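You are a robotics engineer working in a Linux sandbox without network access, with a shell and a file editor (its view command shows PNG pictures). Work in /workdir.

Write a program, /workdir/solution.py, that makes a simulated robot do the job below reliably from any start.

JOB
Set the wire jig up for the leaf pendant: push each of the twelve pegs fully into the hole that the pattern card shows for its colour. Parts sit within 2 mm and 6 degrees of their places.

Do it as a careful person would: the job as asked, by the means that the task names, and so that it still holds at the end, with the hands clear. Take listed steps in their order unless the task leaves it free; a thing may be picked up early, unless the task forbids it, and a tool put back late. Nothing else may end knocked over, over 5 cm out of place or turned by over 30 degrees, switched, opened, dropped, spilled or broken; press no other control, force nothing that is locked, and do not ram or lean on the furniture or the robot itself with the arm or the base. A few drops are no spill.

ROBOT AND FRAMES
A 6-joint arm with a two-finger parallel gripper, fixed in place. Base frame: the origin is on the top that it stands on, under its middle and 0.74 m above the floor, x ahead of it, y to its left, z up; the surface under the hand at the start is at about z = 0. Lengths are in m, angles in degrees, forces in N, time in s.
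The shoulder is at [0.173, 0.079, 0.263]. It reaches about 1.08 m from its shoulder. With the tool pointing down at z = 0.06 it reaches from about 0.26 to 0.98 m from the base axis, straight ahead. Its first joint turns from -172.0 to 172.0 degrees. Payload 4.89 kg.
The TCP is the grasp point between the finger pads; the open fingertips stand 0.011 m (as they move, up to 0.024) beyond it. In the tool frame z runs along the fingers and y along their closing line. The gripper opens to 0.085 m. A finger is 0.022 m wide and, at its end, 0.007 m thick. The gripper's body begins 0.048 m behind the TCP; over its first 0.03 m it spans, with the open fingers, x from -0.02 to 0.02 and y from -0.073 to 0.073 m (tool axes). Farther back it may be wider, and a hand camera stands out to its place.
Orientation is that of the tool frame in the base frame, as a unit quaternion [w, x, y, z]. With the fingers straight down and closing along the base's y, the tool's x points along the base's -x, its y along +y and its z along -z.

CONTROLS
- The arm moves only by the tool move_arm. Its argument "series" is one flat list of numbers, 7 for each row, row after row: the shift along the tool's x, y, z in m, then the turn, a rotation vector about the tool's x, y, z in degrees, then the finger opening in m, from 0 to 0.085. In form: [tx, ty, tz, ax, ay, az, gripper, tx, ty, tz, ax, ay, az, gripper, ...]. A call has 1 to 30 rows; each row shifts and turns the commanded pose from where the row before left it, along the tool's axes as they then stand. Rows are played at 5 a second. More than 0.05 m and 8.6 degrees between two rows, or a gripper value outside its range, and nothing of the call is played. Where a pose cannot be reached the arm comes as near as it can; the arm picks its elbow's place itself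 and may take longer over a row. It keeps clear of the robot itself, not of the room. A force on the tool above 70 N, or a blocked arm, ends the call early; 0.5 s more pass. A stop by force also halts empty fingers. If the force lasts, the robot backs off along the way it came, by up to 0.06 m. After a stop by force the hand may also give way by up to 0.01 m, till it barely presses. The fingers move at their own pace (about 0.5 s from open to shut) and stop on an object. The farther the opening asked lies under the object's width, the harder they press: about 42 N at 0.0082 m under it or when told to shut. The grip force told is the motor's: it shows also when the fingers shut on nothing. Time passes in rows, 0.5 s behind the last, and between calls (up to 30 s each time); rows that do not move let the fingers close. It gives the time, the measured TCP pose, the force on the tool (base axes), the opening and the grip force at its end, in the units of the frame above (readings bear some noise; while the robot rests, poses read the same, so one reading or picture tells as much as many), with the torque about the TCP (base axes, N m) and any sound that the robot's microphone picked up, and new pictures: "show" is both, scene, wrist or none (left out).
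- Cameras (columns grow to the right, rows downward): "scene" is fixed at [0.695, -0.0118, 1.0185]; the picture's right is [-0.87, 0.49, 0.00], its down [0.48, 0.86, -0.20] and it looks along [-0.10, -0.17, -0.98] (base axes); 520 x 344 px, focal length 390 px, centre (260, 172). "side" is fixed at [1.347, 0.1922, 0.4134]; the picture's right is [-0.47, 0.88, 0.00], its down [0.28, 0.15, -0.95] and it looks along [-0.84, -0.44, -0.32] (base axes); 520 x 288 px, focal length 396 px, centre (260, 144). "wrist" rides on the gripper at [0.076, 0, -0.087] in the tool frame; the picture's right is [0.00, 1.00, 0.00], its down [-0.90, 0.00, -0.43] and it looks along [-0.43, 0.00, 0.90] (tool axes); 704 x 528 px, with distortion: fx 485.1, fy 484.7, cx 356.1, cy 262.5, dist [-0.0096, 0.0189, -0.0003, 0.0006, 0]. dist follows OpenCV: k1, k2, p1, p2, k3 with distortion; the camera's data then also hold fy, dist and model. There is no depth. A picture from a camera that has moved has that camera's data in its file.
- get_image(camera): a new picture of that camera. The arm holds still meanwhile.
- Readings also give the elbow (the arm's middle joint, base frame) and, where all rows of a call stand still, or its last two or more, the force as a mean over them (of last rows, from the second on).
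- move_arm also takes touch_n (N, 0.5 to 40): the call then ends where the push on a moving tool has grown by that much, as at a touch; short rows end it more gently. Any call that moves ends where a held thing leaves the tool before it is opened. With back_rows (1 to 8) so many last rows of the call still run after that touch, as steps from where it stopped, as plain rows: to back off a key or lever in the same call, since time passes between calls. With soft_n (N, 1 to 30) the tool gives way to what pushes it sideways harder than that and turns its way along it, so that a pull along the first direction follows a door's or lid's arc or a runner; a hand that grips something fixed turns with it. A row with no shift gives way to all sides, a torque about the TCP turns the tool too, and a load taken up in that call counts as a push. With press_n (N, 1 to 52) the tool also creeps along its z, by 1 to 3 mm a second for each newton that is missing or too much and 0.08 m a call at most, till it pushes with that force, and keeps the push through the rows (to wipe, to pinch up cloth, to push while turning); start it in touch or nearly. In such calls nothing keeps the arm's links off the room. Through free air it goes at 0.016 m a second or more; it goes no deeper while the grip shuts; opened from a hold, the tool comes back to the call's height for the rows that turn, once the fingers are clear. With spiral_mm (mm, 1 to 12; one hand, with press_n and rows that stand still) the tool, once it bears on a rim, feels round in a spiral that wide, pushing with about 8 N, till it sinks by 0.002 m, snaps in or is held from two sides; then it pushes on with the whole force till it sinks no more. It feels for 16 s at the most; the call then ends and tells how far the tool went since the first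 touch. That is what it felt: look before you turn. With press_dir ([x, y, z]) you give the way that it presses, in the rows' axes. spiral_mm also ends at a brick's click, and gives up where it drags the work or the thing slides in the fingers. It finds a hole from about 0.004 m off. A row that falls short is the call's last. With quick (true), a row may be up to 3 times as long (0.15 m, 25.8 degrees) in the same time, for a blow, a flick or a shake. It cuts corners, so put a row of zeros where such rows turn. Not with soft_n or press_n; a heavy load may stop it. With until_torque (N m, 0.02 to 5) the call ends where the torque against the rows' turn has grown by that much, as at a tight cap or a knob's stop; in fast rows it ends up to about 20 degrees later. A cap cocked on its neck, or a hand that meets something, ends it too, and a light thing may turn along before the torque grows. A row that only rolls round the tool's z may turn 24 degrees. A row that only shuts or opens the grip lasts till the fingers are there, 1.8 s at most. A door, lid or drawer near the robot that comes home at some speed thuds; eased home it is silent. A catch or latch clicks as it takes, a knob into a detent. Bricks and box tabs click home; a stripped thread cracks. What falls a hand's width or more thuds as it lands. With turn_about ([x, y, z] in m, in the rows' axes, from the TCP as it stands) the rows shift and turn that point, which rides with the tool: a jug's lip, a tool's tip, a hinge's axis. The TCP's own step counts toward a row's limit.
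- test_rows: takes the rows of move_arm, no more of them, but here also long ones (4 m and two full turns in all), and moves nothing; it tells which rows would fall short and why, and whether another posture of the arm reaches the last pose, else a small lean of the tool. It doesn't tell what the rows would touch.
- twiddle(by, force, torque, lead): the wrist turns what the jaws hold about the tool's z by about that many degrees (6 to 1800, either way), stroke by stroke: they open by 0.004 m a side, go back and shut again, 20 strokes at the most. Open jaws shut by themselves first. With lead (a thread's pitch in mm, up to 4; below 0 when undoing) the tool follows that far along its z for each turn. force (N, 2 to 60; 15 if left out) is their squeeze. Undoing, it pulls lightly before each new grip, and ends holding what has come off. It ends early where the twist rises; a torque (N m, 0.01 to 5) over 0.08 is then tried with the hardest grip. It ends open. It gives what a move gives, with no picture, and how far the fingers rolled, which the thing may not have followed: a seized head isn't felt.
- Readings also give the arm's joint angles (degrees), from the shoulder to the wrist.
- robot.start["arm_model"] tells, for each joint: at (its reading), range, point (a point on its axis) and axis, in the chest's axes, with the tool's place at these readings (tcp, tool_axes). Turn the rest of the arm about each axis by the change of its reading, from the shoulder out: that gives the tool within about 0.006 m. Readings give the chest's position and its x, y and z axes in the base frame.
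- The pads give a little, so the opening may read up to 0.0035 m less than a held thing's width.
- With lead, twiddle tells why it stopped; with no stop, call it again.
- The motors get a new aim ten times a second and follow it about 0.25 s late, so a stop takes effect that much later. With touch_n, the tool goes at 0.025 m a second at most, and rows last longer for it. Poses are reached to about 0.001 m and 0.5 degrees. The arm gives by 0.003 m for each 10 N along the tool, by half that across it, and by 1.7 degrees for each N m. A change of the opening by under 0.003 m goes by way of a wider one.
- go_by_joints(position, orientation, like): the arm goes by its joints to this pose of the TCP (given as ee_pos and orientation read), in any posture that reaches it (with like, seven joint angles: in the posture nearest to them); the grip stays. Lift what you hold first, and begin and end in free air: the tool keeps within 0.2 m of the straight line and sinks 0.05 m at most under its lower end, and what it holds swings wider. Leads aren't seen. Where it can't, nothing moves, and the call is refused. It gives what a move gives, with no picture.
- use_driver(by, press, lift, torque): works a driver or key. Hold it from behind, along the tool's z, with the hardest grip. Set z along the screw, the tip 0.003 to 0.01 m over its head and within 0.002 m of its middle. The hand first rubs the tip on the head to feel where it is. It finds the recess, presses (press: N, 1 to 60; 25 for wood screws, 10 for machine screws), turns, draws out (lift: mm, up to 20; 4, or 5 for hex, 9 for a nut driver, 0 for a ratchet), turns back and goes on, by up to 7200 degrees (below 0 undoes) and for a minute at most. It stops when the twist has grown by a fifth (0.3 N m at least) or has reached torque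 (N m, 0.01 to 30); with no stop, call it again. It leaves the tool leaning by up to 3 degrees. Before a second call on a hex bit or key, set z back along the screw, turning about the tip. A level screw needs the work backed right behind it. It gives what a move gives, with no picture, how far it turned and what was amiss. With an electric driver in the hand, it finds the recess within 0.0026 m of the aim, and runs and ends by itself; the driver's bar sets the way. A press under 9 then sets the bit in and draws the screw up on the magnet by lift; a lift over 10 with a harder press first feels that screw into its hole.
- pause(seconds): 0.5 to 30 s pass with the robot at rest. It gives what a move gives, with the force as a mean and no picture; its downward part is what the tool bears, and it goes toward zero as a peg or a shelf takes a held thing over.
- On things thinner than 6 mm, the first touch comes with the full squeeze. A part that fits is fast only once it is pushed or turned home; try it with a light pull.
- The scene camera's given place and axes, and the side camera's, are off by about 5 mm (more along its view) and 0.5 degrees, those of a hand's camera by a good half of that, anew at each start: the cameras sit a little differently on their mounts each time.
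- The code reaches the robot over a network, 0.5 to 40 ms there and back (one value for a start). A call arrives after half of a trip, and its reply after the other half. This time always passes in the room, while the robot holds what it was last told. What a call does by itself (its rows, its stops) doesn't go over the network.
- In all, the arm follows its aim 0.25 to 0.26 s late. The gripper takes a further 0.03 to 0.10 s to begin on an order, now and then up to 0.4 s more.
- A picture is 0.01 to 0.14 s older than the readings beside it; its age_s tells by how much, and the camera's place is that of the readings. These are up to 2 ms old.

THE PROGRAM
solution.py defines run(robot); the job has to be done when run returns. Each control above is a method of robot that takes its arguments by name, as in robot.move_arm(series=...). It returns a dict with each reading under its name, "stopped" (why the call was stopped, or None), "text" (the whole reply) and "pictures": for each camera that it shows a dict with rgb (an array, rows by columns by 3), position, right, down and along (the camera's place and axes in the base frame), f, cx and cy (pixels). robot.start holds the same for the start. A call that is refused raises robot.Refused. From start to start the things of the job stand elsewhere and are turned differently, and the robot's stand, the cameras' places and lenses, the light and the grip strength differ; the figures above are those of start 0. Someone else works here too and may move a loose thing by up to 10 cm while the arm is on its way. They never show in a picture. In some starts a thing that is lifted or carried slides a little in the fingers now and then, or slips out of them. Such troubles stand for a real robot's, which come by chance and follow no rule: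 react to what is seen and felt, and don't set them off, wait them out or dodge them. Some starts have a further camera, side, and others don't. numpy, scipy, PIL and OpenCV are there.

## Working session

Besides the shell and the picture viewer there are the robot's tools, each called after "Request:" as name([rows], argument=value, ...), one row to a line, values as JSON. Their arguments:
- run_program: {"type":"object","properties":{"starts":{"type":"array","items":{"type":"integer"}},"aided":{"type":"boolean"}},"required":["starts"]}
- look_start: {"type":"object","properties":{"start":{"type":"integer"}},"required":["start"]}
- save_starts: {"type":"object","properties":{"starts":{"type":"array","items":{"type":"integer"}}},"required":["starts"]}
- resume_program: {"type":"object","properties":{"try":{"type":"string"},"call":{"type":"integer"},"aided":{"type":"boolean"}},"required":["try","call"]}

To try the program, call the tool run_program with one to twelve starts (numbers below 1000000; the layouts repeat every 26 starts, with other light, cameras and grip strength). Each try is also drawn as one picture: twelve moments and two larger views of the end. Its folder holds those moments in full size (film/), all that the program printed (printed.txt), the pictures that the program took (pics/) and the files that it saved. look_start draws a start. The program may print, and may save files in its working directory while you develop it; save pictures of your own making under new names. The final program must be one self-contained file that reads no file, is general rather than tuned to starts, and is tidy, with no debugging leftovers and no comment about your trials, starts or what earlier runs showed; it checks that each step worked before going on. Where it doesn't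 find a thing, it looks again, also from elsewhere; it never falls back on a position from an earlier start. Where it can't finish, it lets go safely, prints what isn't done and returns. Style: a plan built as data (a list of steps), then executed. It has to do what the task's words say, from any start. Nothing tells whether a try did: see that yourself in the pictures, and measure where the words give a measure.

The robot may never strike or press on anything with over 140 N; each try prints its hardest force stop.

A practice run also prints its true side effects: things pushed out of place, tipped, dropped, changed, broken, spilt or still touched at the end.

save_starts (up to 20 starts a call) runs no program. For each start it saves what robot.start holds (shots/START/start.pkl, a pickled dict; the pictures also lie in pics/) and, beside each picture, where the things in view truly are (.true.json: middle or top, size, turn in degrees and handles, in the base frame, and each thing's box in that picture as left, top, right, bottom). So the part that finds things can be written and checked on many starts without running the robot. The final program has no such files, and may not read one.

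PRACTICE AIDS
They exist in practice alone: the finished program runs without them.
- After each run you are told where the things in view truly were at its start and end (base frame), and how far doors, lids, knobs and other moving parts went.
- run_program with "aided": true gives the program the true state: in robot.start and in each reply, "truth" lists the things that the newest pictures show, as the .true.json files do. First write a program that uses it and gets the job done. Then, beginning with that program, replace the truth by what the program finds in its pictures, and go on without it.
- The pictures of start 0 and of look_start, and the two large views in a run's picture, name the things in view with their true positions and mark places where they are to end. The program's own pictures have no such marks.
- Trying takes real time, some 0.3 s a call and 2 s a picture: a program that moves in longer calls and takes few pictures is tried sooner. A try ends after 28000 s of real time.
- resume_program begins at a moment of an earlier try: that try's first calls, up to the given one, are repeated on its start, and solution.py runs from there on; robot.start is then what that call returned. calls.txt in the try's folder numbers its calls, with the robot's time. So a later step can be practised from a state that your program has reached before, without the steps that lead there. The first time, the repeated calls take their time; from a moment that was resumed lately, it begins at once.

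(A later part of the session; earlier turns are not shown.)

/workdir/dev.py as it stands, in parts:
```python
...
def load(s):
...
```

```bash
cd /workdir && cat src/60_plan.py src/70_arm.py
```

```text
# ---------------------------------------------------------------- choosing poses

def ranked(promise, judge, batch=100):
    """Indices from the best down. judge gives the true scores of a batch, which never exceed their promise."""
    order, waiting = np.argsort(-promise)[:np.isfinite(promise).sum()], []
    for first in range(0, len(order), batch):
        part, rest = order[first:first + batch], order[first + batch:]
        waiting = sorted(waiting + [(score, i) for score, i in zip(judge(part), part) if np.isfinite(score)])
        while waiting and (not len(rest) or waiting[-1][0] >= promise[rest[0]]):
            yield waiting.pop()[1]


def squeeze(gap, ample=5 * MM, least=1.2 * MM):
    """The cost of passing something by a small gap."""
    return np.where(gap < least, np.inf, 0.25 * (np.maximum(ample - gap, 0) / MM) ** 2)


def hold_table(colour, skew):
    """Ways for a head to lie between the pads: its middle and axis in the tool frame, and how firm that is.

    With a skew the axis is that far out of the pads' plane: a small one squares up as the fingers
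    shut, and with a large one the peg is held by its ends.
    """
    slants = np.radians([-115, -90, -65, 65, 90, 115] if skew else np.arange(-170, 181, 10))
    slant, x, z = combinations(slants, np.arange(-15, 15.1, 2.5) * MM, np.arange(10, 34.1, 1.5) * MM)
    sine, cosine = np.sin(np.radians(skew)), np.cos(np.radians(skew))
    overhang = max(PIN_LENGTH * abs(sine) - (HEAD_RADIUS[colour] - PIN_RADIUS) * cosine, 0)
    centre = np.stack([x, 0 * x - np.sign(skew) * overhang / 2, z], -1)
    axis = np.stack([np.sin(slant) * cosine, 0 * x + sine, np.cos(slant) * cosine], -1)
    line = centre[:, None] + axis[:, None] * np.arange(-9.5, 10)[:, None] * MM
    depth = np.minimum(PAD_HALF - np.abs(line[..., 0]), fingertip(0.03 if skew else 0.02) - line[..., 2])
    firmness = np.clip(depth / (4 * MM), 0, 1).sum(-1)
    firm = firmness > (5 if skew else 2.5)
    return centre[firm], axis[firm], firmness[firm]


def span(colour, centre, axis):
    """The opening that just lets a peg through that lies like this in the tool frame."""
    along, across = np.abs(axis[..., 1]), norm(axis[..., ::2])
    tip = np.abs(centre[..., 1] + (HEAD_HALF + PIN_LENGTH) * axis[..., 1]) + PIN_RADIUS * across
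    return 2 * np.maximum(np.abs(centre[..., 1]) + HEAD_HALF * along + HEAD_RADIUS[colour] * across, tip)


def squared_up(colour, centre, axis):
    """The peg in the tool frame once the fingers have shut on it."""
    return Peg(colour, centre, axis if abs(axis[1]) > 0.7 else unit(axis * [1, 0, 1]))


def tips_past(centre, direction):
    """How far the fingertips reach past a held peg's middle in a direction of the tool frame."""
    corners = np.array([[x, 0, fingertip(0.02)] for x in (-PAD_HALF, PAD_HALF)])
    return dot(corners - centre[..., None, :], direction[..., None, :]).max(-1)


def headroom(centre, axis):
    """How far the fingertips stay above the plate when a peg held like this is home."""
    return HEAD_HALF - tips_past(centre, axis)


def tool_poses(peg, centre, axis, spin):
    """Tool poses that have the peg at this centre and axis in the hand, spun about the peg's axis."""
    def axes_round(third, hint):
        first = unit(hint - dot(hint, third)[..., None] * third)
        return np.stack([first, np.cross(third, first), third + 0 * first], -1)

    level, rising, _ = axes_round(peg.axis, np.cross(UP, peg.axis) + [1e-4, 0, 0]).T
    t = np.radians(spin)[..., None]
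    outside, inside = axes_round(peg.axis, np.cos(t) * level + np.sin(t) * rising), axes_round(axis, np.array([1e-4, 1, 0]))
    rotation = outside @ np.swapaxes(inside, -1, -2)
    return peg.centre - apply(rotation, centre), rotation


def tip_height(position, rotation, opening):
    """The height of the fingertips' lowest corner."""
    corners = [(x, y * (opening / 2 + 7 * MM), fingertip(opening - GRASP_PLAY[0])) for x in (-PAD_HALF, PAD_HALF) for y in (-1, 1)]
    return carried(position, rotation, np.array(corners))[..., 2].min(-1)


def tool_rotation(yaw, lean=0.0, toward=0.0):
    """The fingers down, the camera looking toward yaw; then leant so that the fingers point toward a heading."""
    ahead = heading(yaw)
    level = np.stack([-ahead, np.cross(UP, ahead), -UP + 0 * ahead], -1)
    return Rotation.from_rotvec(heading(toward - 90) * np.radians(lean)[..., None]).as_matrix() @ level


def raised(pose, height):
    return pose[0] + height * UP, pose[1]


@dataclass
class Grasp:
    pose: tuple
    opening: float
    held: Peg
    direct: bool


class Planner:
    """Chooses poses that the arm can reach without touching anything."""

    def __init__(self, arm, table):
        self.arm, self.kinematics, self.table = arm, arm.kinematics, table

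    def finger_room(self, position, rotation, opening, solids):
        points = finger_points(opening)
        return clearance(solids, carried(position, rotation, points), points[:, 3])

    def body_room(self, position, rotation, solids):
        solids = solids + [Box.spanning(BASE, [-2, -2, -1], [2, 2, 0])]
        return np.minimum(clearance(solids, carried(position, rotation, HAND_SPHERES), HAND_SPHERES[:, 3] + 2 * MM),
                          clearance(solids, arm_spheres(self.kinematics, position, rotation), ARM_RADIUS + 10 * MM))

    def room(self, position, rotation, opening, solids):
        return np.minimum(self.finger_room(position, rotation, opening, solids), self.body_room(position, rotation, solids))

    def wrist_turn(self, position, rotation):
        return np.abs(self.kinematics.joints(position, rotation)[..., 5] - self.kinematics.joints(*self.arm.aim)[5])

    def route(self, goal, held=None):
        """Poses that lead to the goal: straight if that is free, else over the top or by way of the jig's front."""
        start, solids = self.arm.aim, self.table.solids()
        front = self.table.jig.world([0, -0.15, 0.3])
        front = front, self.kinematics.orient(front, -UP, (self.kinematics.joints(*start)[5] + self.kinematics.joints(*goal)[5]) / 2)
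        ways = [[goal]] + [[raised(start, height), raised(goal, height), goal] for height in (0.012, 0.03, 0.08, 0.16)]
        ways += [[raised(start, height), front, raised(goal, height), goal] for height in (0.0, 0.05, 0.12)]
        for way in ways:
            legs = [self.kinematics.between(a, b, np.linspace(0, 1, 25)) for a, b in zip([start] + way, way)]
            position, rotation = (np.concatenate(parts) for parts in zip(*legs))
            gaps = self.room(position, rotation, self.arm.width, solids)
            if held:
                gaps = np.minimum(gaps, clearance(solids, carried(position, rotation, np.array([held.centre, held.tip])),
                                                  np.array([held.radius + 4 * MM, 6 * MM])))
            margin = gaps.min() - min(gaps[0], gaps[-1], 12 * MM) + 3 * MM
            reachable = self.kinematics.reaches(position, rotation, -3)
            if reachable[np.argmax(reachable):].all() and margin > 0:
                return way
        raise Trouble("there is no free way to the next pose")

    def viewpoints(self, target, pixels, distance, liking):
        """Poses, all turned alike, that show the target at these places of the picture (in focal lengths)."""
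        yaw, lean, toward = combinations(np.arange(0, 360, 15), [0, 12, 25, 38], np.arange(0, 360, 45))
        rotation = tool_rotation(*(self.table.jig.yaw * turned + values[(lean > 0) | (toward == 0)]
                                   for values, turned in ((yaw, 1), (lean, 0), (toward, 1))))
        rays = unit(np.c_[pixels, np.ones(len(pixels))]) @ CAMERA_AXES.T
        eyes = carried(target + 0 * rotation[..., 0], rotation, -distance * rays)
        position = eyes - apply(rotation, CAMERA_PLACE)[:, None]
        rotations = np.broadcast_to(rotation[:, None], position.shape + (3,))
        promise = np.where(self.kinematics.reaches(position, rotations, 2).all(-1), liking(position[:, 0], rotation, eyes), -np.inf)

        def judge(part):
            room = self.room(position[part], rotations[part], FULL_OPENING, self.table.solids()).min(-1)
            return np.where(room > 15 * MM, promise[part], -np.inf)

        for i in ranked(promise, judge, 10):
            return [(place, rotation[i]) for place in position[i]]
        raise Trouble("no pose can be reached that shows the place")

    def overview(self, target, pixel, distance, wanted):
        """The pose nearest to the wanted rotation that shows the target."""
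        return self.viewpoints(target, [pixel], distance, lambda _, rotation, __: np.sum(rotation * wanted, axis=(1, 2)))[0]

    def close_ups(self, peg, used_eyes):
        """Two poses that show the peg and its sides well, and from other directions than before."""
        probes = peg.centre + (peg.radius + 8 * MM) * heading(np.arange(0, 360, 45)) - 2 * MM * UP
        others = [solid for solid in self.table.boxes + self.table.pegs() if 3 * MM < solid.distance(peg.centre) < 0.06]

        def liking(position, rotation, eyes):
            hidden = np.zeros(eyes.shape[:2] + (len(probes),), bool)
            for solid in others:
                hidden |= solid.hides(eyes[:, :, None], probes)
            score = -60 * hidden.mean((1, 2)) - 0.5 * np.abs(angle(eyes.mean(1) - peg.centre, UP) - 18)
            for eye in used_eyes:
                score += np.minimum(angle(eyes - peg.centre, eye - peg.centre), 25).mean(-1)
            return score - 0.3 * angle(rotation[..., 2], -UP) - 0.03 * self.wrist_turn(position, rotation)

        return self.viewpoints(peg.centre, [(-0.35, -0.12), (0.35, -0.12)], 0.22, liking)

    def workable(self, position, rotation, slack):
        """Whether the arm reaches the poses, and also the poses above them that it comes from."""
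        return self.kinematics.reaches(position, rotation, slack) & self.kinematics.reaches(position + HOVER * UP, rotation, slack)

    def release_pose(self, held, goals, margin):
        """The best tool pose that puts the held peg at one of the goals, and that goal; None if there is none.

        A margin of one leaves room for the peg to lie a little differently in the fingers than planned.
        """
        spins, opening = np.arange(0, 360, 7.5), span(held.colour, held.centre, held.axis) + RELEASE
        position, rotation = (np.concatenate(parts) for parts in zip(*(tool_poses(goal, held.centre, held.axis, spins) for goal in goals)))
        lean = angle(rotation[..., 2], -UP)
        possible = (lean < STEEPEST + 6 * (1 - margin)) & (tip_height(position, rotation, opening) > (2 * margin - 4) * MM)
        possible &= self.workable(position, rotation, 3 * margin)
        promise = np.where(possible, -0.004 * self.wrist_turn(position, rotation) - 0.02 * lean - 3 * np.abs(rotation[:, 2, 1]), -np.inf)
        solids = self.table.solids()
        off_the_jig = solids[2:]

        def judge(part):
            pose = position[part], rotation[part]
            room = np.minimum(self.finger_room(*pose, opening, off_the_jig), self.body_room(*pose, solids))
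            return promise[part] - squeeze(room, 10 * MM, 2.5 * MM * margin) / 4

        for i in ranked(promise, judge, 50):
            return (position[i], rotation[i]), goals[i // len(spins)]
        return None

    def insertion(self, held, seat, margin=0):
        """The tool pose with the held peg home in its hole; None if it cannot go in as it is held."""
        found = headroom(held.centre, held.axis) > -6 * MM and self.release_pose(held, [seat], margin)
        return found[0] if found else None

    def rests(self, colour, seat=None):
        """Ways to leave a peg in the open: on its pin, lying so that it can be taken for its seat, or on its head."""
        solids, middle = self.table.solids(), self.table.jig.origin
        places = sorted(self.table.bare, key=lambda p: 0.05 * norm(p - middle) - min(clearance(solids, p[None] + 0.01 * UP), 0.11))[:4]
        lying = [Peg(colour, place + HEAD_RADIUS[colour] * UP, heading(swing)) for place in places for swing in np.arange(0, 360, 30)]
        holds = [Peg(colour, 25 * MM * UP, turn([0, 1, 0], slant) @ UP) for slant in (-50, -40, 40, 50)]
        ways = np.zeros(len(lying))
        for held in holds:
            if lying and (not seat or self.insertion(held, seat, 1)):
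                poses = (tool_poses(peg, held.centre, held.axis, np.array([0, 180])) for peg in lying)
                position, rotation = map(np.array, zip(*poses))
                free = self.room(position, rotation, 2 * held.radius + GRASP_PLAY[0], solids) > 6 * MM
                ways += (free & self.workable(position, rotation, 10) & (rotation[..., 2, 2] < 0)).any(-1)
        return ([Peg(colour, place + (HEAD_HALF + PIN_LENGTH) * UP, -UP) for place in places],
                [peg for peg, count in zip(lying, ways) if count >= ways.max() / 2],
                [Peg(colour, place + HEAD_HALF * UP, UP) for place in places])

    def resting(self, held, rests, margin=0):
        """The tool pose that sets the held peg down as near to pin-down as the hand can turn it, and the peg there."""
        slant = angle(held.axis, UP)
        goals = rests[int(slant > 35) + int(slant > 145)]
        return self.release_pose(held, goals, margin) if goals else None

    def grasp(self, peg, seat, rests, jitter):
        """The best way to take the peg: straight on to its seat or else to one of the rests; None if there is none."""
        tried = set()
        for skew in SKEWS if abs(peg.tilt - 90) < 50 else [0]:
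            holds = (np.concatenate(parts) for parts in zip(*(hold_table(peg.colour, way) for way in {skew, -skew})))
            for grasp in self.grasps(peg, *holds, jitter):
                key = tuple(np.r_[grasp.held.centre, grasp.held.axis].round(4))
                grasp.direct &= seat is not None
                if key not in tried and (self.insertion(grasp.held, seat, 1) if grasp.direct else self.resting(grasp.held, rests, 1)):
                    return grasp
                tried.add(key)
        return None

    def grasps(self, peg, centre, axis, firmness, jitter):
        """Grasps with these holds that touch nothing, the best first."""
        slant, spare = angle(axis, UP), headroom(centre, axis)
        direct = (slant < 51) & (spare > -3 * MM) & (np.abs(axis[:, 1]) < 0.1) & peg.pin_known
        can_lie = (np.abs(slant - 90) < 55) & (tips_past(centre, unit(UP - axis * axis[:, 2:])) < peg.radius + 1 * MM)
        onward = np.where(direct, 0.03 * slant + 0.25 * np.maximum(3 - spare / MM, 0) + 0.5 * (spare < PUSH_ROOM),
                          np.where(can_lie, 11, np.where(slant > 145, 16, np.inf)))
        merit = 3 * np.log(np.minimum(firmness, 14)) - onward - 0.04 * np.abs(centre[:, 0]) / MM
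        openings = span(peg.colour, centre, axis).max() + GRASP_PLAY

        hold, spin = combinations(np.flatnonzero(np.isfinite(merit)), np.arange(0, 360, 15))
        position, rotation = tool_poses(peg, centre[hold], axis[hold], spin)
        lean, low = angle(rotation[..., 2], -UP), tip_height(position, rotation, openings[0])
        hold, position, rotation, lean, low = (a[(lean < STEEPEST) & (low > 0.7 * MM)] for a in (hold, position, rotation, lean, low))
        promise = merit[hold] - 0.03 * lean - 1.4 * squeeze(low, 3 * MM, 0) - 0.003 * self.wrist_turn(position, rotation)
        promise = np.where(self.workable(position, rotation, 2), promise - jitter * np.random.random(len(hold)), -np.inf)
        solids, choice = self.table.solids(but=peg), np.zeros(len(hold), int)

        def judge(part):
            scores = promise[part] - squeeze(self.body_room(position[part], rotation[part], solids))
            scores[self.finger_room(position[part], rotation[part], 2 * peg.radius, solids) < 1.5 * MM] = -np.inf
            free = np.isfinite(scores)
            costs = np.array([squeeze(self.finger_room(position[part[free]], rotation[part[free]], opening, solids))
                              + 0.6 * squeeze(play / 2, 6 * MM) for opening, play in zip(openings, GRASP_PLAY)])
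            choice[part[free]] = costs.argmin(0)
            scores[free] -= costs.min(0)
            return scores

        for i in ranked(promise, judge, 200):
            held = squared_up(peg.colour, centre[hold[i]], axis[hold[i]])
            yield Grasp((position[i], rotation[i]), openings[choice[i]], held, direct[hold[i]])


# ---------------------------------------------------------------- moving

class Arm:
    """Moves the tool along straight ways and checks that it got there."""

    def __init__(self, robot):
        self.robot = robot
        self.kinematics = Kinematics(robot.start)
        self.reading = robot.start
        self.aim = self.pose
        self.opening = min(robot.start["grip_width"], FULL_OPENING)

    @property
    def pose(self):
        w, x, y, z = self.reading["orientation"]
        return np.array(self.reading["ee_pos"], float), Rotation.from_quat([x, y, z, w]).as_matrix()

    @property
    def width(self):
        return self.reading["grip_width"]

    def play(self, rows, **options):
        self.reading = self.robot.move_arm(series=[float(x) for row in rows for x in row], **options)
        if self.reading["stopped"]:
            self.aim = self.pose
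        return self.reading["stopped"]

    def still(self, count):
        return [[0.0] * 6 + [self.opening]] * count

    def rows_to(self, goal, step):
        for count in itertools.count(max(1, int(np.ceil(norm(goal[0] - self.aim[0]) / step)))):
            places, turns = self.kinematics.between(self.aim, goal, np.linspace(0, 1, count + 1))
            before = np.swapaxes(turns[:-1], 1, 2)
            rotations = Rotation.from_matrix(before @ turns[1:]).as_rotvec(degrees=True)
            if norm(rotations).max() < 8.2:
                return np.c_[apply(before, np.diff(places, axis=0)), rotations, np.full(count, self.opening)].tolist()

    def move(self, *goals, step=0.04, show="none", **options):
        """Through the goals in turn. With touch_n the result tells whether the tool met something."""
        rows = []
        for goal in goals:
            rows += self.rows_to(goal, step)
            self.aim = goal
        rows += self.still(1 if show == "none" else 2)
        for first in range(0, len(rows), 30):
            stopped = self.play(rows[first:first + 30], show=show if first + 30 >= len(rows) else "none", **options)
            if stopped and "touch_n" in options:
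                return True
            if stopped:
                raise Trouble(f"the arm stopped: {stopped}")
        position, rotation = self.pose
        short, askew = norm(position - self.aim[0]), Rotation.from_matrix(rotation.T @ self.aim[1]).magnitude()
        if short > 2.5 * MM or askew > 0.015:
            self.aim = self.pose
        if short > 12 * MM or askew > 0.07:
            raise Trouble("the arm fell short of its goal")
        return False

    def shift(self, offset, **options):
        return self.move((self.aim[0] + offset, self.aim[1]), **options)

    def press(self, force, **options):
        """Push straight down, however the tool leans."""
        self.play(self.still(3), press_n=force, press_dir=(-self.aim[1][2]).tolist(), **options)
        self.aim = self.pose

    def grip(self, opening):
        self.opening = float(np.clip(opening, 0, FULL_OPENING))
        self.play(self.still(2))
```

```bash
cd /workdir && cat src/80_job.py src/90_run.py trace.py
```

```text
# ---------------------------------------------------------------- the job

class Job:
    """The steps that a plan can name. Each one checks its own result and raises Trouble if it failed."""

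    def __init__(self, robot):
        self.robot, self.arm = robot, Arm(robot)
        self.table = self.planner = self.optics = None
        self.pattern = {}
        self.held = None
        self.setbacks = []
        self.surveyed = False

    # ---- looking

    def go(self, goal, **options):
        self.arm.move(*self.planner.route(goal, self.held), **options)

    def photograph(self, pose):
        self.go(pose, show="wrist")
        return self.arm.reading["pictures"]["wrist"]

    def look(self, pose=None):
        """The hand camera's view from a pose, or from where the arm is."""
        if pose:
            picture = self.photograph(pose)
        else:
            picture = (self.arm.reading["pictures"] or self.robot.get_image(camera="wrist")["pictures"])["wrist"]
        return HandView(picture, self.arm.width, self.optics)

    def overview(self, place, pixel, distance, yaw=0.0, lean=0.0):
        """A pose that shows a place of the jig's frame, looking toward the card unless turned by yaw."""
        jig = self.table.jig
        ahead = np.array(jig.yaw + 90.0 + yaw)
        return self.planner.overview(jig.world(place), pixel, distance, tool_rotation(ahead, np.array(lean), ahead))

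    def locate_jig(self, attempt):
        """Find the jig with the fixed camera, then measure it and the hand camera together."""
        self.arm.opening = FULL_OPENING
        self.arm.shift(max(0.34 - self.arm.aim[0][2], 0.0) * UP)
        if attempt:
            aside = turn(UP, 30 * attempt * (-1) ** attempt)
            self.arm.move((aside @ self.arm.aim[0], aside @ self.arm.aim[1]))
        jig, score = search_jig(View(self.robot.get_image(camera="scene")["pictures"]["scene"]))
        if score < 0.6:
            raise Trouble("the jig is not in view")
        self.table = Table(jig)
        self.planner = Planner(self.arm, self.table)
        pictures, guesses = [], []
        for side, yaw, lean in [(-0.25, 0, 0), (0, 90, 0), (0, -90, 0), (0, -20, 12), (0.25, 0, 0)]:
            pictures.append(self.photograph(self.overview([0, 0, PLATE_TOP], (side, -0.17), 0.31, yaw, lean)))
            guess, score = refine_jig(View(pictures[-1]), guesses[0] if guesses else jig)
            if score < 0.5:
                raise Trouble("the jig is not where the fixed camera showed it")
            guesses.append(guess)
        self.table.jig, mount = calibrate([View(picture) for picture in pictures], guesses)
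        self.optics = measure_optics(pictures[0], self.table.jig, mount)

    def read_pattern(self, attempt):
        place = [0.05 * attempt * (-1) ** attempt, 0.21, 0.13]
        card, pattern = read_card(self.look(self.overview(place, (0, -0.16), 0.43 + 0.015 * attempt, lean=25)), self.table.jig)
        self.table.card = card
        if len(pattern) != PEG_COUNT:
            raise Trouble(f"the card shows {len(pattern)} marks")
        self.pattern = pattern

    def survey(self, attempt):
        """Look over the table for pegs and for what may be in the way; each further attempt looks wider."""
        self.arm.opening = FULL_OPENING
        spread, yaw = 1 + 0.2 * min(attempt, 3), 25 * attempt * (-1) ** attempt % 180
        places = [(0.24, -0.13), (0.26, 0.05), (0, 0.05), (-0.24, 0.05), (-0.24, -0.13), (0, -0.13)]
        views = [self.look(self.overview([u * spread, min(v, v * spread), 0], (0, -0.19), 0.38, yaw)) for u, v in places]
        self.table.note_holders(views)
        self.table.reels = find_reels(views, self.table.card) or self.table.reels
        self.table.note_bare_places(views)
        self.table.note_pegs(views, self.table.jig.origin, 0.45 * spread)
        self.surveyed = True

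    def setbacks_at(self, peg):
        return sum(norm(place - peg.centre) < 15 * MM for place in self.setbacks)

    def choose(self, colour, attempt):
        """The loose peg of this colour that promises the least trouble; one on the jig goes first."""
        for widening in range(3):
            pegs = [peg for peg in self.table.loose if peg.colour == colour]
            if pegs and self.surveyed and (widening or min(map(self.setbacks_at, pegs)) < 2):
                return min(pegs, key=lambda peg: 2 * self.setbacks_at(peg) + 2 * peg.misfit + (20 < peg.tilt < 170) + (peg.support < 1.5)
                           - 2 * (floor_under(peg.centre, self.table.boxes) == PLATE_TOP))
            self.survey(widening + attempt // 2)
        raise Trouble(f"no loose {colour} peg can be found")

    def measure(self, peg):
        """The peg as close views show it, with more views for as long as it is in doubt."""
        self.arm.opening = FULL_OPENING
        views, found = [], []
        for _ in range(3):
            views += [self.look(pose) for pose in self.planner.close_ups(peg, [view.camera.origin for view in views])]
            self.table.note_holders(views)
            found = [new for new in self.table.note_pegs(views, peg.centre, 0.09)
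                     if new.colour == peg.colour and norm(new.centre - peg.centre) < 25 * MM and new.support > 1.2]
            if found:
                peg = min(found, key=lambda new: norm(new.centre - peg.centre) + 0.04 * new.misfit)
                leaning = 1 < peg.tilt % 90 < 89
                if peg.pin_known and peg.misfit < 0.4 and (len(views) > 2 or not leaning):
                    return peg
            elif len(views) > 2:
                break
        if found and peg.misfit < 0.55:
            return peg
        self.table.remove(peg)
        self.surveyed = False
        raise Trouble(f"the {peg.colour} peg is not where it was seen")

    # ---- handling

    def confirm(self, peg, view):
        """How far the peg is from where it was measured, if this view shows it; it must not have been moved."""
        seen = refit([view], peg, (1, 1, 0, 0, 0), self.table.boxes, stiffness=3)
        if seen.support > 0.4 and (seen.misfit > 0.65 or norm(seen.centre - peg.centre) > 3 * MM):
            self.surveyed = False
            raise Trouble(f"the {peg.colour} peg has moved")
        return (seen.centre - peg.centre) * (seen.support > 0.7)

    def take(self, peg, grasp):
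        self.arm.opening = grasp.opening
        view = self.look(raised(grasp.pose, HOVER))
        for _ in range(3):
            offset = self.confirm(peg, view)
            way = grasp.pose[0] + offset - view.tool.origin
            if norm(way) < 0.8 * MM:
                break
            if self.arm.shift(way, step=4 * MM, touch_n=5, show="wrist"):
                if self.arm.pose[0][2] > grasp.pose[0][2] + 3 * MM:
                    raise Trouble(f"the fingers met something beside the {peg.colour} peg")
                grasp = replace(grasp, pose=raised(grasp.pose, self.arm.pose[0][2] + 1 * MM - grasp.pose[0][2]))
            view = self.look()
        self.arm.grip(0)
        widest = 2 * peg.radius + 2.5 * MM if grasp.direct else grasp.opening - 3 * MM
        if not 2 * peg.radius - 4 * MM < self.arm.width < widest:
            self.arm.grip(grasp.opening)
            self.surveyed = False
            raise Trouble(f"the fingers did not shut on the {peg.colour} peg")
        centre = view.tool.local(peg.centre + offset)
        self.held = replace(grasp.held, centre=np.array([centre[0], grasp.held.centre[1], centre[2]]))
        self.table.remove(peg)
        self.arm.shift(HOVER * UP, step=0.02)
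        self.check_grip()

    def check_grip(self):
        if self.arm.width < 2 * self.held.radius - 4.5 * MM:
            raise Trouble(f"the {self.held.colour} peg slipped out of the fingers")

    def let_go(self):
        self.arm.grip(self.arm.width + RELEASE)
        self.held = None

    def set_down(self, rests):
        """Leave the held peg at one of the rests, turned as near to pin-down as can be."""
        found = self.planner.resting(self.held, rests)
        if not found:
            raise Trouble("there is no place to set the peg down")
        pose, peg = found
        self.go(raised(pose, HOVER))
        self.check_grip()
        if not self.arm.move(raised(pose, 15 * MM), step=0.01, touch_n=3):
            self.arm.move(raised(pose, -6 * MM), step=1.5 * MM, touch_n=3)
        self.check_grip()
        self.let_go()
        self.table.loose.append(peg)
        self.arm.shift(HOVER * UP, step=0.02)
        return peg

    def make_room(self, peg):
        """Move the nearest peg that can be taken out of the way, even one that is already set."""
        neighbours = [other for other in self.table.pegs(but=peg) if other.distance(peg.centre) < 0.04]
        for other in sorted(neighbours, key=lambda other: other.distance(peg.centre)):
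            rests = self.planner.rests(other.colour)
            grasp = self.planner.grasp(other, None, rests, jitter=0)
            if grasp:
                self.take(other, grasp)
                self.set_down(rests)
                return True
        return False

    def feel_for_hole(self, seat):
        """Bring the pin over its hole and into it. Gives the pose in which the peg is home."""
        pose = self.planner.insertion(self.held, seat)
        if pose is None:
            raise Trouble("the peg cannot be put in as it is held")
        if norm(self.arm.aim[0] - pose[0]) > 25 * MM:
            self.go(raised(pose, 0.7 * HOVER))
            self.check_grip()
        if self.arm.move(raised(pose, PIN_LENGTH + 5 * MM), step=5 * MM, touch_n=4, show="wrist"):
            self.arm.shift(6 * MM * UP, show="wrist")
        self.check_grip()
        view = self.look()
        self.held = refit([view.in_hand()], self.held, (1, 0, 1, 0, 0), [], stiffness=np.array([6, 0, 0.5, 0, 0]))
        pose = seat.tip - view.tool.axes @ self.held.tip, view.tool.axes
        way = pose[0] - view.tool.origin
        room = headroom(self.held.centre, self.held.axis)
        end = -3 * MM if room > PUSH_ROOM else PUSH_ROOM - room
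        self.arm.shift(way + (PIN_LENGTH + 2 * MM) * UP)
        touched = self.arm.shift((end - PIN_LENGTH - 2 * MM) * UP, step=1.5 * MM, touch_n=4)
        if touched and self.arm.pose[0][2] > pose[0][2] + max(end + 1 * MM, PIN_LENGTH / 2):
            self.arm.press(12, spiral_mm=5)
        self.check_grip()
        return self.arm.pose[0][2] < pose[0][2] + max(end + 2 * MM, PIN_LENGTH / 2), room > PUSH_ROOM

    def insert(self, seat):
        """Push the held peg home, with the fingertips afterwards if the grasp leaves no room for that."""
        for _ in range(3):
            entered, can_push = self.feel_for_hole(seat)
            if entered:
                break
            self.arm.shift(8 * MM * UP)
        else:
            raise Trouble("the pin does not find its hole")
        if can_push:
            self.arm.press(PUSH)
        self.let_go()
        self.surveyed, surveyed = False, self.surveyed
        self.arm.shift(HOVER * UP, step=0.02, show="wrist")
        if not self.is_home(seat, [self.look()], 4 * MM):
            raise Trouble(f"the {seat.colour} peg does not stand in its hole")
        if not can_push:
            self.push_on_top(seat)
        self.surveyed = surveyed

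    def push_on_top(self, seat):
        pose = self.planner.insertion(Peg(seat.colour, (fingertip(0) + HEAD_HALF) * UP, UP), seat)
        if pose is None:
            raise Trouble("the top of the peg cannot be reached")
        self.arm.opening = 0.0
        self.go(raised(pose, 25 * MM))
        self.arm.move(raised(pose, -4 * MM), step=3 * MM, touch_n=4)
        self.arm.press(PUSH)
        proud = self.arm.pose[0][2] - pose[0][2]
        self.arm.shift(HOVER * UP, step=0.02)
        if abs(proud) > 3 * MM:
            raise Trouble(f"the {seat.colour} peg does not go home")

    def is_home(self, seat, views, tolerance):
        """Whether the peg stands in its hole; where the views leave a doubt, closer ones decide."""
        for closer in range(3):
            if closer:
                self.arm.opening = FULL_OPENING
                views = views[-2:] * (closer > 1) + [self.look(pose) for pose in self.planner.close_ups(seat, [v.camera.origin for v in views])]
            seen = refit(views, seat, (len(views) > 1, len(views) > 1, 1, 0, 0), self.table.boxes)
            upside_down = (pin_contrast(replace(seen, axis=UP), views, []) or 0) > 0.2
            if seen.support > 0.6 * len(views) and seen.misfit < 0.5 and norm(seen.centre - seat.centre) < tolerance and not upside_down:
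                return True
        return False

    # ---- steps

    def set_peg(self, attempt, hole, colour):
        seat = self.table.seat(hole, colour)
        peg = self.choose(colour, attempt)
        if any(other is not peg and other.distance(seat.centre) < seat.radius + 3 * MM for other in self.table.loose):
            raise Trouble("another peg lies over the hole")
        setbacks = self.setbacks_at(peg)
        for _ in range(6):
            self.setbacks.append(peg.centre)
            peg = self.measure(peg)
            rests = self.planner.rests(colour, seat)
            grasp = self.planner.grasp(peg, seat, rests, jitter=min(setbacks, 3))
            if not grasp:
                if setbacks and self.make_room(peg):
                    continue
                raise Trouble(f"the fingers cannot get at the {colour} peg")
            self.take(peg, grasp)
            self.setbacks.pop()
            if grasp.direct:
                self.insert(seat)
                self.table.seated[hole] = seat
                return
            peg = self.set_down(rests)
        raise Trouble(f"the {colour} peg cannot be turned pin-down")

    def inspect(self, attempt):
        """Look at every peg that was set; one that is not home counts as loose again."""
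        self.arm.opening = FULL_OPENING
        views = [self.look(self.overview([0, 0, PLATE_TOP], (side, -0.17), 0.26 + 0.02 * attempt)) for side in (-0.25, 0.25)]
        for hole, seat in list(self.table.seated.items()):
            if not self.is_home(seat, views, 2 * MM):
                del self.table.seated[hole]
                self.surveyed = False

    def stand_clear(self, attempt):
        self.arm.opening = FULL_OPENING
        self.go(self.overview([0, -0.12, 0], (0, -0.17), 0.38 + 0.03 * attempt))

    def recover(self):
        """After trouble: lift the hand clear and leave whatever it holds in the open."""
        if self.held and self.arm.width < 2 * self.held.radius - 4.5 * MM:
            self.held, self.surveyed = None, False
        try:
            self.arm.shift(max(0.11 - self.arm.pose[0][2], 0.0) * UP, step=0.02)
            if self.held:
                self.set_down(self.planner.rests(self.held.colour))
        except Trouble:
            self.surveyed = False
            if self.held and self.arm.width > 2 * self.held.radius - 4.5 * MM:
                self.arm.shift(-self.arm.pose[0][2] * UP, step=4 * MM, touch_n=3)
                self.let_go()
                self.arm.shift(HOVER * UP, step=0.02)
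            self.held = None


# ---------------------------------------------------------------- the plan

@dataclass
class Step:
    action: str
    arguments: tuple = ()
    tries: int = 2

    def __str__(self):
        return " ".join([self.action.replace("_", " "), *self.arguments])


PREPARATION = [Step("locate_jig", tries=4), Step("read_pattern", tries=4), Step("survey")]
ENDING = [Step("stand_clear")]


def setting_plan(job):
    """A step for each hole that is still empty, from the middle outward, and then a look at them all."""
    empty = [(hole, colour) for hole, colour in job.pattern.items() if hole not in job.table.seated]
    empty.sort(key=lambda mark: norm(GRID[HOLE_NAMES.index(mark[0])]))
    return [Step("set_peg", mark) for mark in empty] + [Step("inspect")]


def perform(job, step, earlier_tries=0):
    """Try one step until it works or its tries are used up."""
    for attempt in range(earlier_tries, earlier_tries + step.tries):
        try:
            getattr(job, step.action)(attempt, *step.arguments)
            return True
        except (Trouble, job.robot.Refused) as trouble:
            print(f"{step}: {trouble}")
        try:
            job.recover()
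        except (Trouble, job.robot.Refused) as trouble:
            print(f"getting clear: {trouble}")
    return False


def run(robot):
    job = Job(robot)
    if not all(perform(job, step) for step in PREPARATION):
        print("Not done: no peg is set, for the jig, the card or the table could not be made out.")
        return
    for round_number in range(ROUNDS):
        results = [perform(job, step, 2 * round_number * (step.action == "set_peg")) for step in setting_plan(job)]
        empty = [f"{colour} in {hole}" for hole, colour in job.pattern.items() if hole not in job.table.seated]
        if results[-1] and not empty:
            break
    for step in ENDING:
        perform(job, step)
    print(f"Not done: {', '.join(empty)}." if empty else f"All {PEG_COUNT} pegs are home.")


# ---- dev only
import pickle,time as _time
np.set_printoptions(suppress=True,linewidth=200,precision=4)
_T=dict(f=None,depth=0,n=0,log=[],truth={})
def _w(*a):
    print('  '*_T['depth']+' '.join(str(x) for x in a),file=_T['f'],flush=True)
def _fmt(x):
    if isinstance(x,Peg): return f"<{x.colour} {(x.centre*1000).round(1)} ax{x.axis.round(2)} m{x.misfit:.2f} s{x.support:.1f}{'' if x.pin_known else ' PIN?'}>"
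    if isinstance(x,Grasp): return f"<grasp lean {angle(x.pose[1][:,2],-UP):.0f} open {x.opening*1000:.0f} direct {x.direct} at {(x.pose[0]*1000).round(1)} {_fmt(x.held)}>"
    if isinstance(x,tuple) and len(x)==3 and isinstance(x[0],list): return f"rests{len(x[1])}"
    if isinstance(x,(list,tuple)): return '['+' '.join(map(_fmt,x))+']'
    if isinstance(x,View): return f"pic{getattr(x,'n','?')}"
    if isinstance(x,np.ndarray): return str((x*1000).round(1)) if x.ndim==1 else 'R'
    if isinstance(x,(Job,Planner,Table,Box,Frame)): return ''
    return str(x)
def _wrap(owner,name,args=True):
    f=owner[name] if isinstance(owner,dict) else getattr(owner,name)
    def g(*a,**k):
        t0=_time.process_time()
        if args: _w(name,*[_fmt(x) for x in a])
        _T['depth']+=1
        try: r=f(*a,**k)
        except Trouble as e:
            _w('TROUBLE',e);raise
        finally: _T['depth']-=1
        if r is not None: _w('=' if args else name+' =',_fmt(r),f'({_time.process_time()-t0:.1f}s)')
        return r
    if isinstance(owner,dict): owner[name]=g
    else: setattr(owner,name,g)
for _n in 'locate_jig read_pattern survey choose measure take set_down make_room feel_for_hole insert push_on_top is_home set_peg inspect recover'.split(): _wrap(Job,_n)
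_wrap(Planner,'grasp',False);_wrap(globals(),'refit',False);_wrap(Table,'note_pegs',False)
_hv=HandView.__init__
def _hv2(self,picture,*a):
    _hv(self,picture,*a);self.n=picture.get('n')
HandView.__init__=_hv2
class _Robot:
    def __init__(s,r): s.r=r;s.start=r.start;s.Refused=r.Refused
    def _done(s,name,k,r):
        _T['n']+=1
        pics={c:p for c,p in (r.get('pictures') or {}).items()}
        for p in pics.values(): p['n']=_T['n']
        j=_T.get('job');extra=''
        if j and j.held and r.get('truth') and 'wrist' in pics:
            v=HandView(pics['wrist'],0,j.optics);c=j.held.placed_by(v.tool);mid=c.centre+5.5*MM*c.axis
            x=min([x for x in r['truth'] if c.colour+' jig' in x['name']],key=lambda x:norm(mid-x['centre']),default=None)
            if x: extra=f"TRUTH-held {((x['centre']-mid)*1000).round(1)} tool {((x['centre']-mid)@v.tool.axes*1000).round(1)} tilt {x['tilt']} vs {c.tilt:.0f}"
        if name=='move_arm':
            ser=np.reshape(k['series'],(-1,7))
            _w(f"#{_T['n']} t{r['t']:.0f} rows{len(ser)}",{a:b for a,b in k.items() if a not in('series','press_dir') and b!='none'} or '',(np.array(r['ee_pos'])*1000).round(1),f"w{r['grip_width']*1000:.1f}",'F',r['wrist_force'],r['stopped'] or '',r.get('sound') or '',extra)
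        else: _w(f"#{_T['n']} {name}")
        if pics: _T['log'].append((_T['n'],r))
        return r
    def move_arm(s,**k): return s._done('move_arm',k,s.r.move_arm(**k))
    def get_image(s,**k): return s._done('get_image',k,s.r.get_image(**k))
_ji=Job.__init__
def _ji2(self,r): _ji(self,r);_T['job']=self
Job.__init__=_ji2
_sv=Job.survey
def _sv2(self,attempt):
    first=not self.table.bare
    _sv(self,attempt)
    if first:
        for hole,colour in self.pattern.items():
            seat=self.table.seat(hole,colour)
            for p in list(self.table.loose):
                if p.colour==colour and norm(p.centre-seat.centre)<6*MM: self.table.remove(p);self.table.seated[hole]=seat
Job.survey=_sv2
_run=run
def run(robot):
    _T['f']=open('trace.txt','w')
    try: _run(_Robot(robot))
    finally:
        j=_T['job']
        if j.optics is not None:
            _w('jig',j.table.jig.origin,j.table.jig.yaw,j.optics)
            meta={n:{c:{a:b for a,b in p.items() if a!='rgb'} for c,p in r['pictures'].items()} for n,r in _T['log']}
            pickle.dump(dict(jig=(j.table.jig.origin,j.table.jig.yaw),optics=(j.optics.mount,j.optics.white,j.optics.table),meta=meta,
              width={n:r.get('grip_width') for n,r in _T['log']},truth={n:r.get('truth') for n,r in _T['log']},start={a:b for a,b in robot.start.items() if a!='pictures'},
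              boxes=[(b.frame.origin,b.frame.axes,b.half) for b in j.table.boxes]),open('log.pkl','wb'))
```

```bash
cd /workdir && ls; ls runs 2>/dev/null | tail -40; python3 - <<'E'
import json,glob
f=sorted(glob.glob('shots/3/pics/*scene*.true.json'))
print(f)
d=json.load(open(f[0]))
for x in (d if isinstance(d,list) else d.get('things',d)):
    print(x)
E
cat tr.py
```

```text
all_truth.txt
ba0.py
base.py
build.sh
cal.pkl
chk.py
collect.py
dev.py
ed.py
held.py
jigs.pkl
m2.py
mont.py
pics
probe.py
runs
shots
sil.py
solution.py
src
start0
t_board.py
t_c2.py
t_c3.py
t_cal.py
t_col.py
t_dbg.py
t_jig.py
t_look.py
t_look2.py
t_mc.py
t_pegs.py
t_pegs2.py
t_plan.py
t_size.py
t_things.py
tr.py
trace.py
v
vw.py
004_start0
005_start0
006_start0
007_start12
007_start16
007_start2
007_start22
007_start25
007_start3
007_start4
007_start6
008_start9
009_start0
010_start0
011_start1
011_start2
011_start3
011_start4
011_start5
011_start6
012_start10
012_start11
012_start12
012_start13
012_start14
012_start15
012_start16
012_start7
012_start8
012_start9
013_start17
013_start18
013_start19
013_start20
013_start21
013_start22
013_start23
013_start24
013_start25
014_start25
['shots/3/pics/000_scene.true.json']
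{'name': 'green jig peg', 'centre': [0.407, -0.654, 0.016], 'size': [0.03, 0.03, 0.031], 'yaw': 148.0, 'tilt': 0, 'foot_top_z': [0.0, 0.031], 'box': [217, 183, 228, 195]}
{'name': 'blue jig peg', 'centre': [0.025, -0.535, 0.016], 'size': [0.022, 0.022, 0.031], 'yaw': 144.0, 'tilt': 0, 'foot_top_z': [0.0, 0.031], 'box': [357, 172, 367, 180]}
{'name': 'blue jig peg', 'centre': [0.48, -0.715, 0.016], 'size': [0.022, 0.022, 0.031], 'yaw': 123.0, 'tilt': 0, 'foot_top_z': [0.0, 0.031], 'box': [186, 175, 195, 184]}
{'name': 'red jig peg', 'centre': [0.327, -0.933, 0.016], 'size': [0.016, 0.016, 0.031], 'yaw': 5.0, 'tilt': 0, 'foot_top_z': [0.0, 0.031], 'box': [209, 90, 216, 97]}
{'name': 'red jig peg', 'centre': [0.127, -0.462, 0.016], 'size': [0.016, 0.016, 0.031], 'yaw': 119.0, 'tilt': 0, 'foot_top_z': [0.0, 0.031], 'box': [337, 210, 344, 216]}
{'name': 'red jig peg', 'centre': [0.228, -0.502, 0.008], 'size': [0.016, 0.016, 0.031], 'yaw': -53.0, 'tilt': 90, 'foot_top_z': [-0.003, 0.019], 'box': [296, 210, 305, 221]}
{'name': 'red jig peg', 'centre': [0.327, -0.568, 0.016], 'size': [0.016, 0.016, 0.031], 'yaw': 90.0, 'tilt': 0, 'foot_top_z': [0.0, 0.031], 'box': [257, 203, 263, 209]}
{'name': 'yellow jig peg', 'centre': [0.483, -0.79, 0.016], 'size': [0.012, 0.012, 0.031], 'yaw': 136.0, 'tilt': 0, 'foot_top_z': [0.0, 0.031]}
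{'name': 'yellow jig peg', 'centre': [0.367, -0.961, 0.006], 'size': [0.012, 0.012, 0.031], 'yaw': -49.0, 'tilt': 90, 'foot_top_z': [-0.002, 0.014], 'box': [195, 87, 202, 97]}
{'name': 'yellow jig peg', 'centre': [0.114, -0.699, 0.016], 'size': [0.012, 0.012, 0.031], 'yaw': 33.0, 'tilt': 0, 'foot_top_z': [0.0, 0.031]}
{'name': 'yellow jig peg', 'centre': [0.231, -0.479, 0.016], 'size': [0.012, 0.012, 0.031], 'yaw': -7.0, 'tilt': 0, 'foot_top_z': [0.0, 0.031]}
{'name': 'yellow jig peg', 'centre': [0.223, -0.858, 0.016], 'size': [0.012, 0.012, 0.031], 'yaw': 92.0, 'tilt': 0, 'foot_top_z': [0.0, 0.031]}
{'name': 'red wire reel', 'centre': [0.057, -0.382, 0.015], 'size': [0.056, 0.056, 0.03], 'yaw': 175.0, 'tilt': 0, 'foot_top_z': [0.0, 0.03], 'box': [364, 224, 384, 241]}
{'name': 'blue wire reel', 'centre': [-0.007, -0.445, 0.015], 'size': [0.056, 0.056, 0.03], 'yaw': 135.0, 'tilt': 0, 'foot_top_z': [0.0, 0.03], 'box': [387, 190, 396, 197]}
{'name': 'peg holder', 'centre': [0.159, -0.57, 0.011], 'size': [0.09, 0.15, 0.022], 'yaw': 124.0, 'tilt': 0, 'foot_top_z': [0.0, 0.022], 'box': [287, 152, 341, 214]}
{'name': 'felt washer', 'centre': [-0.011, -0.315, 0.004], 'size': [0.04, 0.038, 0.008], 'yaw': -45.0, 'tilt': 0, 'foot_top_z': [0.0, 0.008]}
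import sys,re
# tr.py run [context]: the set_peg blocks that had trouble
L=open(f'runs/{sys.argv[1]}/trace.txt').read().split('\n')
idx=[i for i,l in enumerate(L) if re.match(r'[a-z_]+ ',l) and not l.startswith('recover')]+[len(L)]
def short(l):
    l=re.sub(r"stopped in row (\d+): the force on the tool changed.*?tool got",r"TOUCH\1",l)
    l=l.replace("; the commanded pose is now the measured one","").replace("'show': 'wrist'","pic").replace(" m0.00 s0.0","").replace('ax[ 0.  0. -1.]','UPRIGHT').replace('ax[-0. -0. -1.]','UPRIGHT')
    l=re.sub(r' +',' ',l.lstrip());l=re.sub(r' \(\d+\.\ds\)$','',l).replace('[ ','[')
    return l[:420]
pat=sys.argv[2] if len(sys.argv)>2 else 'TROUBLE'
for a,b in zip(idx,idx[1:]):
    if any(re.search(pat,l) for l in L[a:b]):
        last=None
        for l in L[a:b]:
            s=short(l)
            if s!=last and not s.startswith(('choose','measure','take','insert','feel_for')): print(' '*(len(l)-len(l.lstrip()))//2 if 0 else ' '*((len(l)-len(l.lstrip()))//2)+s)
            last=s
```

```bash
cd /workdir && python3 - <<'E'
import json,glob,collections
c=collections.Counter()
for f in glob.glob('shots/*/pics/*.true.json'):
    for x in json.load(open(f)): c[x['name']]+=1
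print(c)
E
ls runs/013_start25; cat runs/012_start15/printed.txt
```

```text
calls.txt
film
film.png
log.pkl
pics
printed.txt
solution.py
trace.txt
set peg C4 red: the red peg has moved
set peg H2 red: the red peg cannot be turned pin-down
All 12 pegs are home.Traceback (most recent call last):
  File "<stdin>", line 4, in <module>
TypeError: string indices must be integers, not 'str'
```

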